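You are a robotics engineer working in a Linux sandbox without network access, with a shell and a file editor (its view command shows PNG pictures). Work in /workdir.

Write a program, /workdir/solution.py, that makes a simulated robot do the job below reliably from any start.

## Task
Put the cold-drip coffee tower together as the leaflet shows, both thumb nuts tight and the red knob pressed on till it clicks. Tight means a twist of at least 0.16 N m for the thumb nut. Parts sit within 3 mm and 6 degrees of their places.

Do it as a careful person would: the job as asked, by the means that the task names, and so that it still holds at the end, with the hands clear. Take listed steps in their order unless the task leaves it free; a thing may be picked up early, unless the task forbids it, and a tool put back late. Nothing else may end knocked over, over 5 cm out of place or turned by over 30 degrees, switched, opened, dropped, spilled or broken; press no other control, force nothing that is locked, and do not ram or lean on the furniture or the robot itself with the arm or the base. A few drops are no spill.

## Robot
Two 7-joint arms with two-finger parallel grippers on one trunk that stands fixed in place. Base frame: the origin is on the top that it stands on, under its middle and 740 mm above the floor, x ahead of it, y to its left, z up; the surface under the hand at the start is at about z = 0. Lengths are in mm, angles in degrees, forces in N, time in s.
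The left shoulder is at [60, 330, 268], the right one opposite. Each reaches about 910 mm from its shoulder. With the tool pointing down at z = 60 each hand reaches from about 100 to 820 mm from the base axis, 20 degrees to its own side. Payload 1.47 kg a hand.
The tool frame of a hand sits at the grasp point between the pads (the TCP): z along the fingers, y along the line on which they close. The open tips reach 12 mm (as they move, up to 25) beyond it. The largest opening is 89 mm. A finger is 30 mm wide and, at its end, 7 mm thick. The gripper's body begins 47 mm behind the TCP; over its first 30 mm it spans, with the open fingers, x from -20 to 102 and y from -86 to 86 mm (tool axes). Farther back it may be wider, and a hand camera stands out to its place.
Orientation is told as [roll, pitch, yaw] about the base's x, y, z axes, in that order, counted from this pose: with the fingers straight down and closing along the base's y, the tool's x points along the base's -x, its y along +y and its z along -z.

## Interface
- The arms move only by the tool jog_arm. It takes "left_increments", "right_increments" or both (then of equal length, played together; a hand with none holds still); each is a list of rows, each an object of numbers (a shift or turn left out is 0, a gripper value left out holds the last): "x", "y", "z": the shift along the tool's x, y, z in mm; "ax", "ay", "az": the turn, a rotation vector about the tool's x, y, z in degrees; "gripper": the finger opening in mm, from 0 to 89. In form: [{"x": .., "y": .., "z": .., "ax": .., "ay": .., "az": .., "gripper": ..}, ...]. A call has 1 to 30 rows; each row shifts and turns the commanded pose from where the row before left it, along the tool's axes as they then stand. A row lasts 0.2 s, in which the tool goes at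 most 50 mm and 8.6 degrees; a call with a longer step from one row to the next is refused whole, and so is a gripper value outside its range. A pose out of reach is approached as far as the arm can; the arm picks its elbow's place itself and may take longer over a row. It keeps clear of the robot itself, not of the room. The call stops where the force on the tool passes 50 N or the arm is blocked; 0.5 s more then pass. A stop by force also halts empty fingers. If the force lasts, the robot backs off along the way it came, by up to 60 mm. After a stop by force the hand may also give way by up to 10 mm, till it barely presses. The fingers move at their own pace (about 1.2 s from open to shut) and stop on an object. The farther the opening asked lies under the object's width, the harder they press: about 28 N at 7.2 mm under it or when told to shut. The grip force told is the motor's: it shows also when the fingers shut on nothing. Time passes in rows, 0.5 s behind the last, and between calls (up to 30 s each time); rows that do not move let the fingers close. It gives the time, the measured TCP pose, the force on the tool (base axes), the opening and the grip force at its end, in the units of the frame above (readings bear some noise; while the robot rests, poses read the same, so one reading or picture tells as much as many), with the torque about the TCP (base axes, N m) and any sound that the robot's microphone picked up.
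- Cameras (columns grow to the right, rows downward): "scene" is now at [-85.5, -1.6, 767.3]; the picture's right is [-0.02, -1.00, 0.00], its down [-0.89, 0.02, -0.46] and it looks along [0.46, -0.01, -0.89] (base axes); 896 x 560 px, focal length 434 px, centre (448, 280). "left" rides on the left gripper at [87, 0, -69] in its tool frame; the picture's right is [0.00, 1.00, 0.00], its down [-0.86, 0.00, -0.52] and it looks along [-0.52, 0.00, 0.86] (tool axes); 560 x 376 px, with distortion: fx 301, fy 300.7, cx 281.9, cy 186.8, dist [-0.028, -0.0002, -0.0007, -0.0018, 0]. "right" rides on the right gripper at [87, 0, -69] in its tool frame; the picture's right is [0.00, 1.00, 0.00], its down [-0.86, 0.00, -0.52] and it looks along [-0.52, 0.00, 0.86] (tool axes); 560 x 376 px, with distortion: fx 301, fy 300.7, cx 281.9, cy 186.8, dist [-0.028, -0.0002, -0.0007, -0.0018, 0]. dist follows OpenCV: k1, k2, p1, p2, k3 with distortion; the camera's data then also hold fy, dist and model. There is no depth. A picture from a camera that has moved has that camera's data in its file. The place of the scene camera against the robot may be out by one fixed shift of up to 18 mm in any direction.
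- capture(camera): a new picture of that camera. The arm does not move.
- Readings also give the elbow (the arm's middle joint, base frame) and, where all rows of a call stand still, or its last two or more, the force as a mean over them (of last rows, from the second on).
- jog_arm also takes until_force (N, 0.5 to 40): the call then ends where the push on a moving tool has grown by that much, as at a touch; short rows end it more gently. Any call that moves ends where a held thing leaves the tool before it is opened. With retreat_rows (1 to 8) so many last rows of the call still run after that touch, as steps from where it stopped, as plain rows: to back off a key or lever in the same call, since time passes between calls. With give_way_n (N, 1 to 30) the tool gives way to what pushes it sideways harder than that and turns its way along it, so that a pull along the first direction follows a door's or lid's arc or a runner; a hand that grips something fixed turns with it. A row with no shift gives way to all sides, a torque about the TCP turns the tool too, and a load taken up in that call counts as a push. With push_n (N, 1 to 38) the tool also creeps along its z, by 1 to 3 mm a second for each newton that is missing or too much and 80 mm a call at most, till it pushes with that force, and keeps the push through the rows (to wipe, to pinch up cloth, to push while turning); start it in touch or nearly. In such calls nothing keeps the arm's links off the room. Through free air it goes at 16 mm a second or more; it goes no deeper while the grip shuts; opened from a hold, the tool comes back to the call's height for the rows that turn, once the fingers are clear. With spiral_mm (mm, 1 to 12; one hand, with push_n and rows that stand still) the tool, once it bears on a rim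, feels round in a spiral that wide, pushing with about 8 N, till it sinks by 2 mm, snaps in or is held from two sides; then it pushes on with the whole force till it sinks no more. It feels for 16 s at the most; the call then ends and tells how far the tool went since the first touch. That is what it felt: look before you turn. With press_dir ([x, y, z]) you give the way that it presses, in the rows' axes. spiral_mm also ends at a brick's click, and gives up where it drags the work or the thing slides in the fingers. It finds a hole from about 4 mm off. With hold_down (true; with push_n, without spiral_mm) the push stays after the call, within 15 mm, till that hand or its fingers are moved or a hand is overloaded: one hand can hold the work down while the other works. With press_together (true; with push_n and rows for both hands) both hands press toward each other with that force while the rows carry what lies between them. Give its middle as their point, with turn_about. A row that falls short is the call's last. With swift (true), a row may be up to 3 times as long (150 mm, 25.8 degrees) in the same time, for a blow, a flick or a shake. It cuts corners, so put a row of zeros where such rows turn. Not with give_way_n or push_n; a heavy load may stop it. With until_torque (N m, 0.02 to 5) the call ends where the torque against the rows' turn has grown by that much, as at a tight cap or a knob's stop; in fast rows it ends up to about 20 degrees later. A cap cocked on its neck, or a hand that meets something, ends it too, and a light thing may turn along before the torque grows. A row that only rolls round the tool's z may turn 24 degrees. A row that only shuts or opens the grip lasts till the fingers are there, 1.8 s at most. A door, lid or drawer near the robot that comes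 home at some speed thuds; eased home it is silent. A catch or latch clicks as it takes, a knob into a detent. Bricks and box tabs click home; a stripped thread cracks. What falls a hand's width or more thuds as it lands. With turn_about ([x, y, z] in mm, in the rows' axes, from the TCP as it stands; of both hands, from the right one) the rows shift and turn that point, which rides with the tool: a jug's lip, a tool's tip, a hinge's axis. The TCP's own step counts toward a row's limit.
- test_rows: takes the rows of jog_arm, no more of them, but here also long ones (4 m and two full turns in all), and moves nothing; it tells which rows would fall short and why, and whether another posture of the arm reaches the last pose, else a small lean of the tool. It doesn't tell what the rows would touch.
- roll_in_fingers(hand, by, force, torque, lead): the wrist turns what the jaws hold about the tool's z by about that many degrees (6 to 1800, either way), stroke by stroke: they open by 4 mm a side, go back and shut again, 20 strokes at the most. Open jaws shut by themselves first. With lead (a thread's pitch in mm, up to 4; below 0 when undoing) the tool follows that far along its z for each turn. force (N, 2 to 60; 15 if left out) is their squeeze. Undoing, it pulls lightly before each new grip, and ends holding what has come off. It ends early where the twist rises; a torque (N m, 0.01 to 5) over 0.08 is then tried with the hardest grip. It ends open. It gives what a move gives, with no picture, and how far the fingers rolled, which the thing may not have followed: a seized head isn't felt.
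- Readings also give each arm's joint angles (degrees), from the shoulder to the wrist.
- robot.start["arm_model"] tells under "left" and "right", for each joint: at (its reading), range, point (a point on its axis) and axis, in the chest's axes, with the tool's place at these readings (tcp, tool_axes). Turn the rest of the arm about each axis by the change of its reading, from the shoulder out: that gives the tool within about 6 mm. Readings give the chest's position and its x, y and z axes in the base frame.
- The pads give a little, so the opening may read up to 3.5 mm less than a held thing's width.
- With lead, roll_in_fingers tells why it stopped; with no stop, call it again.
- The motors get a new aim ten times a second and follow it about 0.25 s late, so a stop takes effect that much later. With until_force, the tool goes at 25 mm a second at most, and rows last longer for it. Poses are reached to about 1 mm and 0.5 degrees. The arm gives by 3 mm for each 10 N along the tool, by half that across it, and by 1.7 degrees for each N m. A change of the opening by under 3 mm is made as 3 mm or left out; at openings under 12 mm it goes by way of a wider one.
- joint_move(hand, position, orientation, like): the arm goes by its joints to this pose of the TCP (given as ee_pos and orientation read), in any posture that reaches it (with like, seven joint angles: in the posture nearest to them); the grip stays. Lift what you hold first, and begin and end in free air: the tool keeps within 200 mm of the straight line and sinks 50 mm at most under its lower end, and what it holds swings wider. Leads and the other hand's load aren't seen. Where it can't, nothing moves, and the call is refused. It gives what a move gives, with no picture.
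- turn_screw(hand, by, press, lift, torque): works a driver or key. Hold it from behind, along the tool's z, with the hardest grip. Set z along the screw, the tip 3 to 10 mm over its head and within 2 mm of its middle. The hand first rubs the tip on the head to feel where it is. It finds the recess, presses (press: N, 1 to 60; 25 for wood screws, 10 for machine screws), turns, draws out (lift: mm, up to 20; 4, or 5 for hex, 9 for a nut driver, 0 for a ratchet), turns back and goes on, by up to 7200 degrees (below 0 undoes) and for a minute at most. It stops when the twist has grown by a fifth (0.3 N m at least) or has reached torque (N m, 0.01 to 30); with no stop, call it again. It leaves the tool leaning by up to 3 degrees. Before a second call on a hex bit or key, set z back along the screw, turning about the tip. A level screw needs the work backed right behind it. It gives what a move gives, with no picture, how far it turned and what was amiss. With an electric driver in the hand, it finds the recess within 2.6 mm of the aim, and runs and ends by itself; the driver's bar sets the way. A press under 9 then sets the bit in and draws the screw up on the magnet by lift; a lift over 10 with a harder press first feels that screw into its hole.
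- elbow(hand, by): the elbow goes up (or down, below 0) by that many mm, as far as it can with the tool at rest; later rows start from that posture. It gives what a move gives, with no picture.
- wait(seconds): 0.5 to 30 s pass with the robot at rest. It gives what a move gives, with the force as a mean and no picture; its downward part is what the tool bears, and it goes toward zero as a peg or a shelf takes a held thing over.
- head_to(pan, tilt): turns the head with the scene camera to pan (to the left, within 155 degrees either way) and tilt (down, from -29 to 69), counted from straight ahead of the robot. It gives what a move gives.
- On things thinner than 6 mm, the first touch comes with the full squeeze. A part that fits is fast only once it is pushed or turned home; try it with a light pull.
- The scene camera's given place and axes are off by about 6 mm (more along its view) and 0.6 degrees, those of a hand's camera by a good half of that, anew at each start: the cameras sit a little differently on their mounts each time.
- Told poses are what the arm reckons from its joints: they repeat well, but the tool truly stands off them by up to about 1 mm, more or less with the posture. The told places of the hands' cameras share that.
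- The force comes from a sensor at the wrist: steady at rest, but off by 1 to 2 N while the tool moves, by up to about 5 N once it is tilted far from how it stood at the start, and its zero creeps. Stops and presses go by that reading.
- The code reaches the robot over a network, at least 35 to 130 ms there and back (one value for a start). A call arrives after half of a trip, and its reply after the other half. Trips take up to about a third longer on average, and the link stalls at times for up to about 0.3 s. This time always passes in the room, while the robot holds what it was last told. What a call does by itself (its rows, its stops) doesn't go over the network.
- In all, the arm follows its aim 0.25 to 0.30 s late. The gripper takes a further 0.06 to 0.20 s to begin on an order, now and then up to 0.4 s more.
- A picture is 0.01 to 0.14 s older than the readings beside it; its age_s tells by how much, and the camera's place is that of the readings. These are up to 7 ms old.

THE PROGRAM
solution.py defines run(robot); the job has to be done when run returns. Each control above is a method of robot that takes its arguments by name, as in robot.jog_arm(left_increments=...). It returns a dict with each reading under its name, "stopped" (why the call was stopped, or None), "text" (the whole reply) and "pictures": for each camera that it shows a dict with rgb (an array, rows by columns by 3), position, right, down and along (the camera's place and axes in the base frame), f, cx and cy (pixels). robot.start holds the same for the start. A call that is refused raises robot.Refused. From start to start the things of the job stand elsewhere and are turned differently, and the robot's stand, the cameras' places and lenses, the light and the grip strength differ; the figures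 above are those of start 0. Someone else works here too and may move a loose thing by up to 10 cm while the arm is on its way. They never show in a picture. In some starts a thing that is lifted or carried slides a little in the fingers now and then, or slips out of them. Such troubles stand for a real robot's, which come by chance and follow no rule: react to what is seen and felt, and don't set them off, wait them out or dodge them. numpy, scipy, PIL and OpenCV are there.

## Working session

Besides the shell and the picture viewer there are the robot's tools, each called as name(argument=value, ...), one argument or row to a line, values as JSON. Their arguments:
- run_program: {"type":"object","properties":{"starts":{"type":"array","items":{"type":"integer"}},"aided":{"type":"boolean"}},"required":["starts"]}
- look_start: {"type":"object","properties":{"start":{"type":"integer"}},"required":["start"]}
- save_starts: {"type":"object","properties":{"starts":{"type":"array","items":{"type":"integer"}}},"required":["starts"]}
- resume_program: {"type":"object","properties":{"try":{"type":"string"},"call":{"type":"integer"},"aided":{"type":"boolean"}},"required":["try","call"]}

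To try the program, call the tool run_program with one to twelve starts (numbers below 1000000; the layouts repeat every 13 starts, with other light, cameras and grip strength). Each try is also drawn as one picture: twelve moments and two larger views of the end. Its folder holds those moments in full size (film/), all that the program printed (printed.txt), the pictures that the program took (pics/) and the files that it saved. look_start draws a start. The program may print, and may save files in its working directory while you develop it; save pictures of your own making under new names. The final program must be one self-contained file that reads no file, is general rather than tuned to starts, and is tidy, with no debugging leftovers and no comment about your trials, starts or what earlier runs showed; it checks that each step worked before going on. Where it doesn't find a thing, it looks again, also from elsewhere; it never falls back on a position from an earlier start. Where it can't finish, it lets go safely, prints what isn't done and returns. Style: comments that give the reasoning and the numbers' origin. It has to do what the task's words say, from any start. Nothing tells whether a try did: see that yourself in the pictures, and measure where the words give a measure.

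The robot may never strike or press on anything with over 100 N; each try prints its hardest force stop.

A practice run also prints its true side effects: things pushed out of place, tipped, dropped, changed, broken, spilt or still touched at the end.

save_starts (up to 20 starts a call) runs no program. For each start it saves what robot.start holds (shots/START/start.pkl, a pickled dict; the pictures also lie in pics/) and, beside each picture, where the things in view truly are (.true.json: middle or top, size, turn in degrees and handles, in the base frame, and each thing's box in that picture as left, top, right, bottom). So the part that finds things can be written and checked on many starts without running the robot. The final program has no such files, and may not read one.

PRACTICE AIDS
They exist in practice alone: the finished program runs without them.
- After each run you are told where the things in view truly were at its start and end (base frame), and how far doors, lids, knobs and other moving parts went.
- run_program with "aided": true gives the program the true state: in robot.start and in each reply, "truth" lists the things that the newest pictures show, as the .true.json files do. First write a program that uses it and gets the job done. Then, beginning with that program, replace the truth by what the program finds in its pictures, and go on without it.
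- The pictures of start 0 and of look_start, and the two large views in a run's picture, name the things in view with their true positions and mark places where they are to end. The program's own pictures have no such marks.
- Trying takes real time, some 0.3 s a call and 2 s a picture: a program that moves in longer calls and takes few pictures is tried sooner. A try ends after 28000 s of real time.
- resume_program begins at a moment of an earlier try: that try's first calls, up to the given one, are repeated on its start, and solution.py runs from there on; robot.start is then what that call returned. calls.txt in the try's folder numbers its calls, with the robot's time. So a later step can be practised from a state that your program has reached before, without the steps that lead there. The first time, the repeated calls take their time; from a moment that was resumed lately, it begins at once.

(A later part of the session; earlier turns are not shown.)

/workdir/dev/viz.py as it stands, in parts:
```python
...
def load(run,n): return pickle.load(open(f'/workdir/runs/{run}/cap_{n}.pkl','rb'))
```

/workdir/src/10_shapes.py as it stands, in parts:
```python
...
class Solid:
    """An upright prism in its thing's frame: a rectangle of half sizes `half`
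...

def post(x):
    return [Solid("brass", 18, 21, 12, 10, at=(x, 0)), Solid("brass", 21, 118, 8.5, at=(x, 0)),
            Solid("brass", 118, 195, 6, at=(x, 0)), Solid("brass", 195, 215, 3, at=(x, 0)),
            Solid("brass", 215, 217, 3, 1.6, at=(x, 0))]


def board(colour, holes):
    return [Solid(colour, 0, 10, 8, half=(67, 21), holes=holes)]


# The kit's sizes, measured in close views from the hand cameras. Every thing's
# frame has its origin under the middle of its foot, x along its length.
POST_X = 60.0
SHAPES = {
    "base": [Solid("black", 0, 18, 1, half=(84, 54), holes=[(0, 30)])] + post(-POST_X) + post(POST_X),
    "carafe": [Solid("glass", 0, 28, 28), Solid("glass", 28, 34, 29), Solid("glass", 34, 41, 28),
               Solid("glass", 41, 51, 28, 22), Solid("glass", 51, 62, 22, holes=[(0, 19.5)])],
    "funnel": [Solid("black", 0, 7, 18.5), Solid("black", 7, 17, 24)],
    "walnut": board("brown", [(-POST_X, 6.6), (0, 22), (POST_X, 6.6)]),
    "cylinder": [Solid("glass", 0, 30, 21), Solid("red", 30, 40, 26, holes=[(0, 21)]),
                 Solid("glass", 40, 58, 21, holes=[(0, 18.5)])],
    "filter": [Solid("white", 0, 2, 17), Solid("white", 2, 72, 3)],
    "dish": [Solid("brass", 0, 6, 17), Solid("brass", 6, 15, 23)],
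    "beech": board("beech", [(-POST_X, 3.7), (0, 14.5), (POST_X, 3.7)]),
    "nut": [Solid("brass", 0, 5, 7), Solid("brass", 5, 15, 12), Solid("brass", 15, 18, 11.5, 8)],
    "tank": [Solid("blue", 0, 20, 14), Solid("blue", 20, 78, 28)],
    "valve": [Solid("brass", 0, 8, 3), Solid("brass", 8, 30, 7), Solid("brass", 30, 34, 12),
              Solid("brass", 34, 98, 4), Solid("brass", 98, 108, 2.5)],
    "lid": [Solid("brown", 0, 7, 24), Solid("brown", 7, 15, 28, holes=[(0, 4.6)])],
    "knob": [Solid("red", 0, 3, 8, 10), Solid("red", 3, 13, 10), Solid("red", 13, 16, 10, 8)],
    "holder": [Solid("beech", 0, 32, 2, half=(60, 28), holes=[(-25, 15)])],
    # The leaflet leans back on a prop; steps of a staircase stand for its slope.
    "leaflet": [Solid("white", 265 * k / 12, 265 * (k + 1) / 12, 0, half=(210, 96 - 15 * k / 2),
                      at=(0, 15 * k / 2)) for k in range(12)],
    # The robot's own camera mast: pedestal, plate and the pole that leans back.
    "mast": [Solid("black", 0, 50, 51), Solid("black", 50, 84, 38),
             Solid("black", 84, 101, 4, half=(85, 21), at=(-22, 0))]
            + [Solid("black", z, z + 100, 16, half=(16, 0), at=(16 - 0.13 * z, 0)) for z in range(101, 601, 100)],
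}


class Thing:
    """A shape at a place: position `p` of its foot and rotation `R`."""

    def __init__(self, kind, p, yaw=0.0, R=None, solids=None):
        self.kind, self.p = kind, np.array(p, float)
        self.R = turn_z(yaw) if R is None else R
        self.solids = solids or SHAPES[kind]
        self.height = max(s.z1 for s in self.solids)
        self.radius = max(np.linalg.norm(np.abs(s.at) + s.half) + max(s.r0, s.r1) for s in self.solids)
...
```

View /workdir/tmp/a.png

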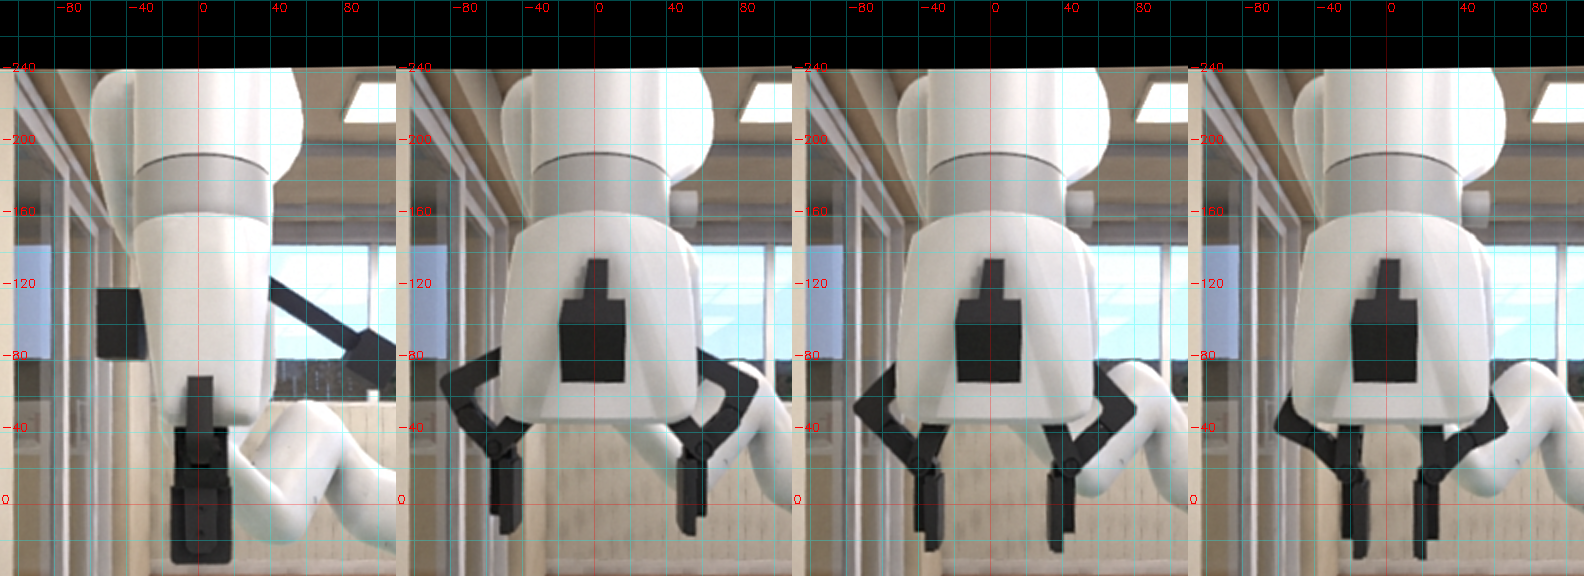

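```bash
cd /workdir; df -h . | tail -1; ls runs/008_start13/pics | head -8; cat runs/008_start13/calls.txt | head -8; python3 - <<'E'
import re
s=open('src/10_shapes.py').read()
a=s.index('def post(x):'); b=s.index('class Thing:')
s=s[:a]+'''def post(x):
    return [Solid("brass", 22, 23.5, 11.2, at=(x, 0)), Solid("brass", 23.5, 119, 7.7, at=(x, 0)),
            Solid("brass", 119, 195.5, 5.35, at=(x, 0)), Solid("brass", 195.5, 216.8, 2.95, at=(x, 0))]


def board(colour, holes):
    return [Solid(colour, 0, 10, 8, half=(67, 21), holes=holes)]


# The kit's sizes, measured in close views from the hand cameras. Every thing's
# frame has its origin under the middle of its foot, x along its length.
POST_X = 58.0
SHAPES = {
    "base": [Solid("black", 0, 22, 1, half=(84, 54), holes=[(0, 30.1)])] + post(-POST_X) + post(POST_X),
    "carafe": [Solid("glass", 0, 28, 28), Solid("glass", 28, 34, 29), Solid("glass", 34, 41, 28),
               Solid("glass", 41, 51, 28, 22), Solid("glass", 51, 62, 22, holes=[(0, 19.5)])],
    "funnel": [Solid("black", 0, 7, 18.5), Solid("black", 7, 17, 24)],
    "walnut": board("brown", [(-POST_X, 6.3), (0, 22), (POST_X, 6.3)]),
    "cylinder": [Solid("glass", 0, 30, 21), Solid("red", 30, 40, 26, holes=[(0, 21)]),
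                 Solid("glass", 40, 58, 21, holes=[(0, 18.5)])],
    "filter": [Solid("white", 0, 2, 17), Solid("white", 2, 72, 3)],
    "dish": [Solid("brass", 0, 6, 17), Solid("brass", 6, 15, 23)],
    "beech": board("beech", [(-POST_X, 3.7), (0, 14.5), (POST_X, 3.7)]),
    "nut": [Solid("brass", 0, 5, 7), Solid("brass", 5, 15, 12), Solid("brass", 15, 18, 11.5, 8)],
    "tank": [Solid("blue", 0, 20, 14), Solid("blue", 20, 78, 28, holes=[(0, 25.5)])],
    "valve": [Solid("brass", 0, 8, 3), Solid("brass", 8, 30, 7), Solid("brass", 30, 34, 12),
              Solid("brass", 34, 98, 4), Solid("brass", 98, 108, 2.5)],
    "lid": [Solid("brown", 0, 7, 24), Solid("brown", 7, 15, 28, holes=[(0, 4.6)])],
    "knob": [Solid("red", 0, 3, 8, 10), Solid("red", 3, 13, 10), Solid("red", 13, 16, 10, 8)],
    "holder": [Solid("beech", 0, 32, 2, half=(60, 28), holes=[(-25, 15)])],
    # The leaflet leans back on a prop; steps of a staircase stand for its slope.
    "leaflet": [Solid("white", 265 * k / 12, 265 * (k + 1) / 12, 0, half=(210, 96 - 15 * k / 2),
                      at=(0, 15 * k / 2)) for k in range(12)],
    # The robot's own camera mast: pedestal, plate and the pole that leans back.
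    "mast": [Solid("black", 0, 50, 51), Solid("black", 50, 84, 38),
             Solid("black", 84, 101, 4, half=(85, 21), at=(-22, 0))]
            + [Solid("black", z, z + 100, 16, half=(16, 0), at=(16 - 0.13 * z, 0)) for z in range(101, 601, 100)],
    # The flange and column under one of its shoulders.
    "column": [Solid("white", 0, 15, 64), Solid("white", 15, 200, 48), Solid("white", 200, 330, 70)],
}


'''+s[b:]
open('src/10_shapes.py','w').write(s)
E
python3 - <<'E'
import pickle,numpy as np,sys,cv2,json
sys.path.insert(0,'/workdir/dev')
from viz import *
for n in (0,3,5):
    t=[t for t in json.load(open(f'/workdir/shots/{n}/pics/000_scene.true.json'))['things'] if t['name']=='leaflet'][0]; print(t)
a=load('008_start16','park')['pictures']['scene']['rgb']; b=load('008_start18','park')['pictures']['scene']['rgb']
cv2.imwrite('/workdir/tmp/a.png',np.hstack([a,b])[:,:,::-1])
E
```

```text
/dev/vda        252G  1.7G   80G   3% /
000_left.json
000_left.png
000_right.json
000_right.png
000_scene.json
000_scene.png
006_scene.json
006_scene.png
1 1.4 s jog_arm
2 5.0 s joint_move
3 8.5 s joint_move
4 9.7 s head_to
5 9.7 s capture
6 10.8 s wait
7 10.9 s capture
8 14.1 s joint_move
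{'name': 'leaflet', 'centre': [655.0, 76.0, 133.0], 'size': [420.0, 193.0, 265.0], 'yaw': -100.0, 'tilt': 0, 'foot_top_z': [0.0, 265.0], 'box': [305, 17, 516, 193]}
{'name': 'leaflet', 'centre': [431.0, 357.0, 133.0], 'size': [420.0, 193.0, 265.0], 'yaw': -3.0, 'tilt': 0, 'foot_top_z': [0.0, 265.0], 'box': [49, 148, 271, 396]}
{'name': 'leaflet', 'centre': [659.0, 146.0, 133.0], 'size': [420.0, 193.0, 265.0], 'yaw': -82.0, 'tilt': 0, 'foot_top_z': [0.0, 265.0], 'box': [455, 33, 698, 226]}
```

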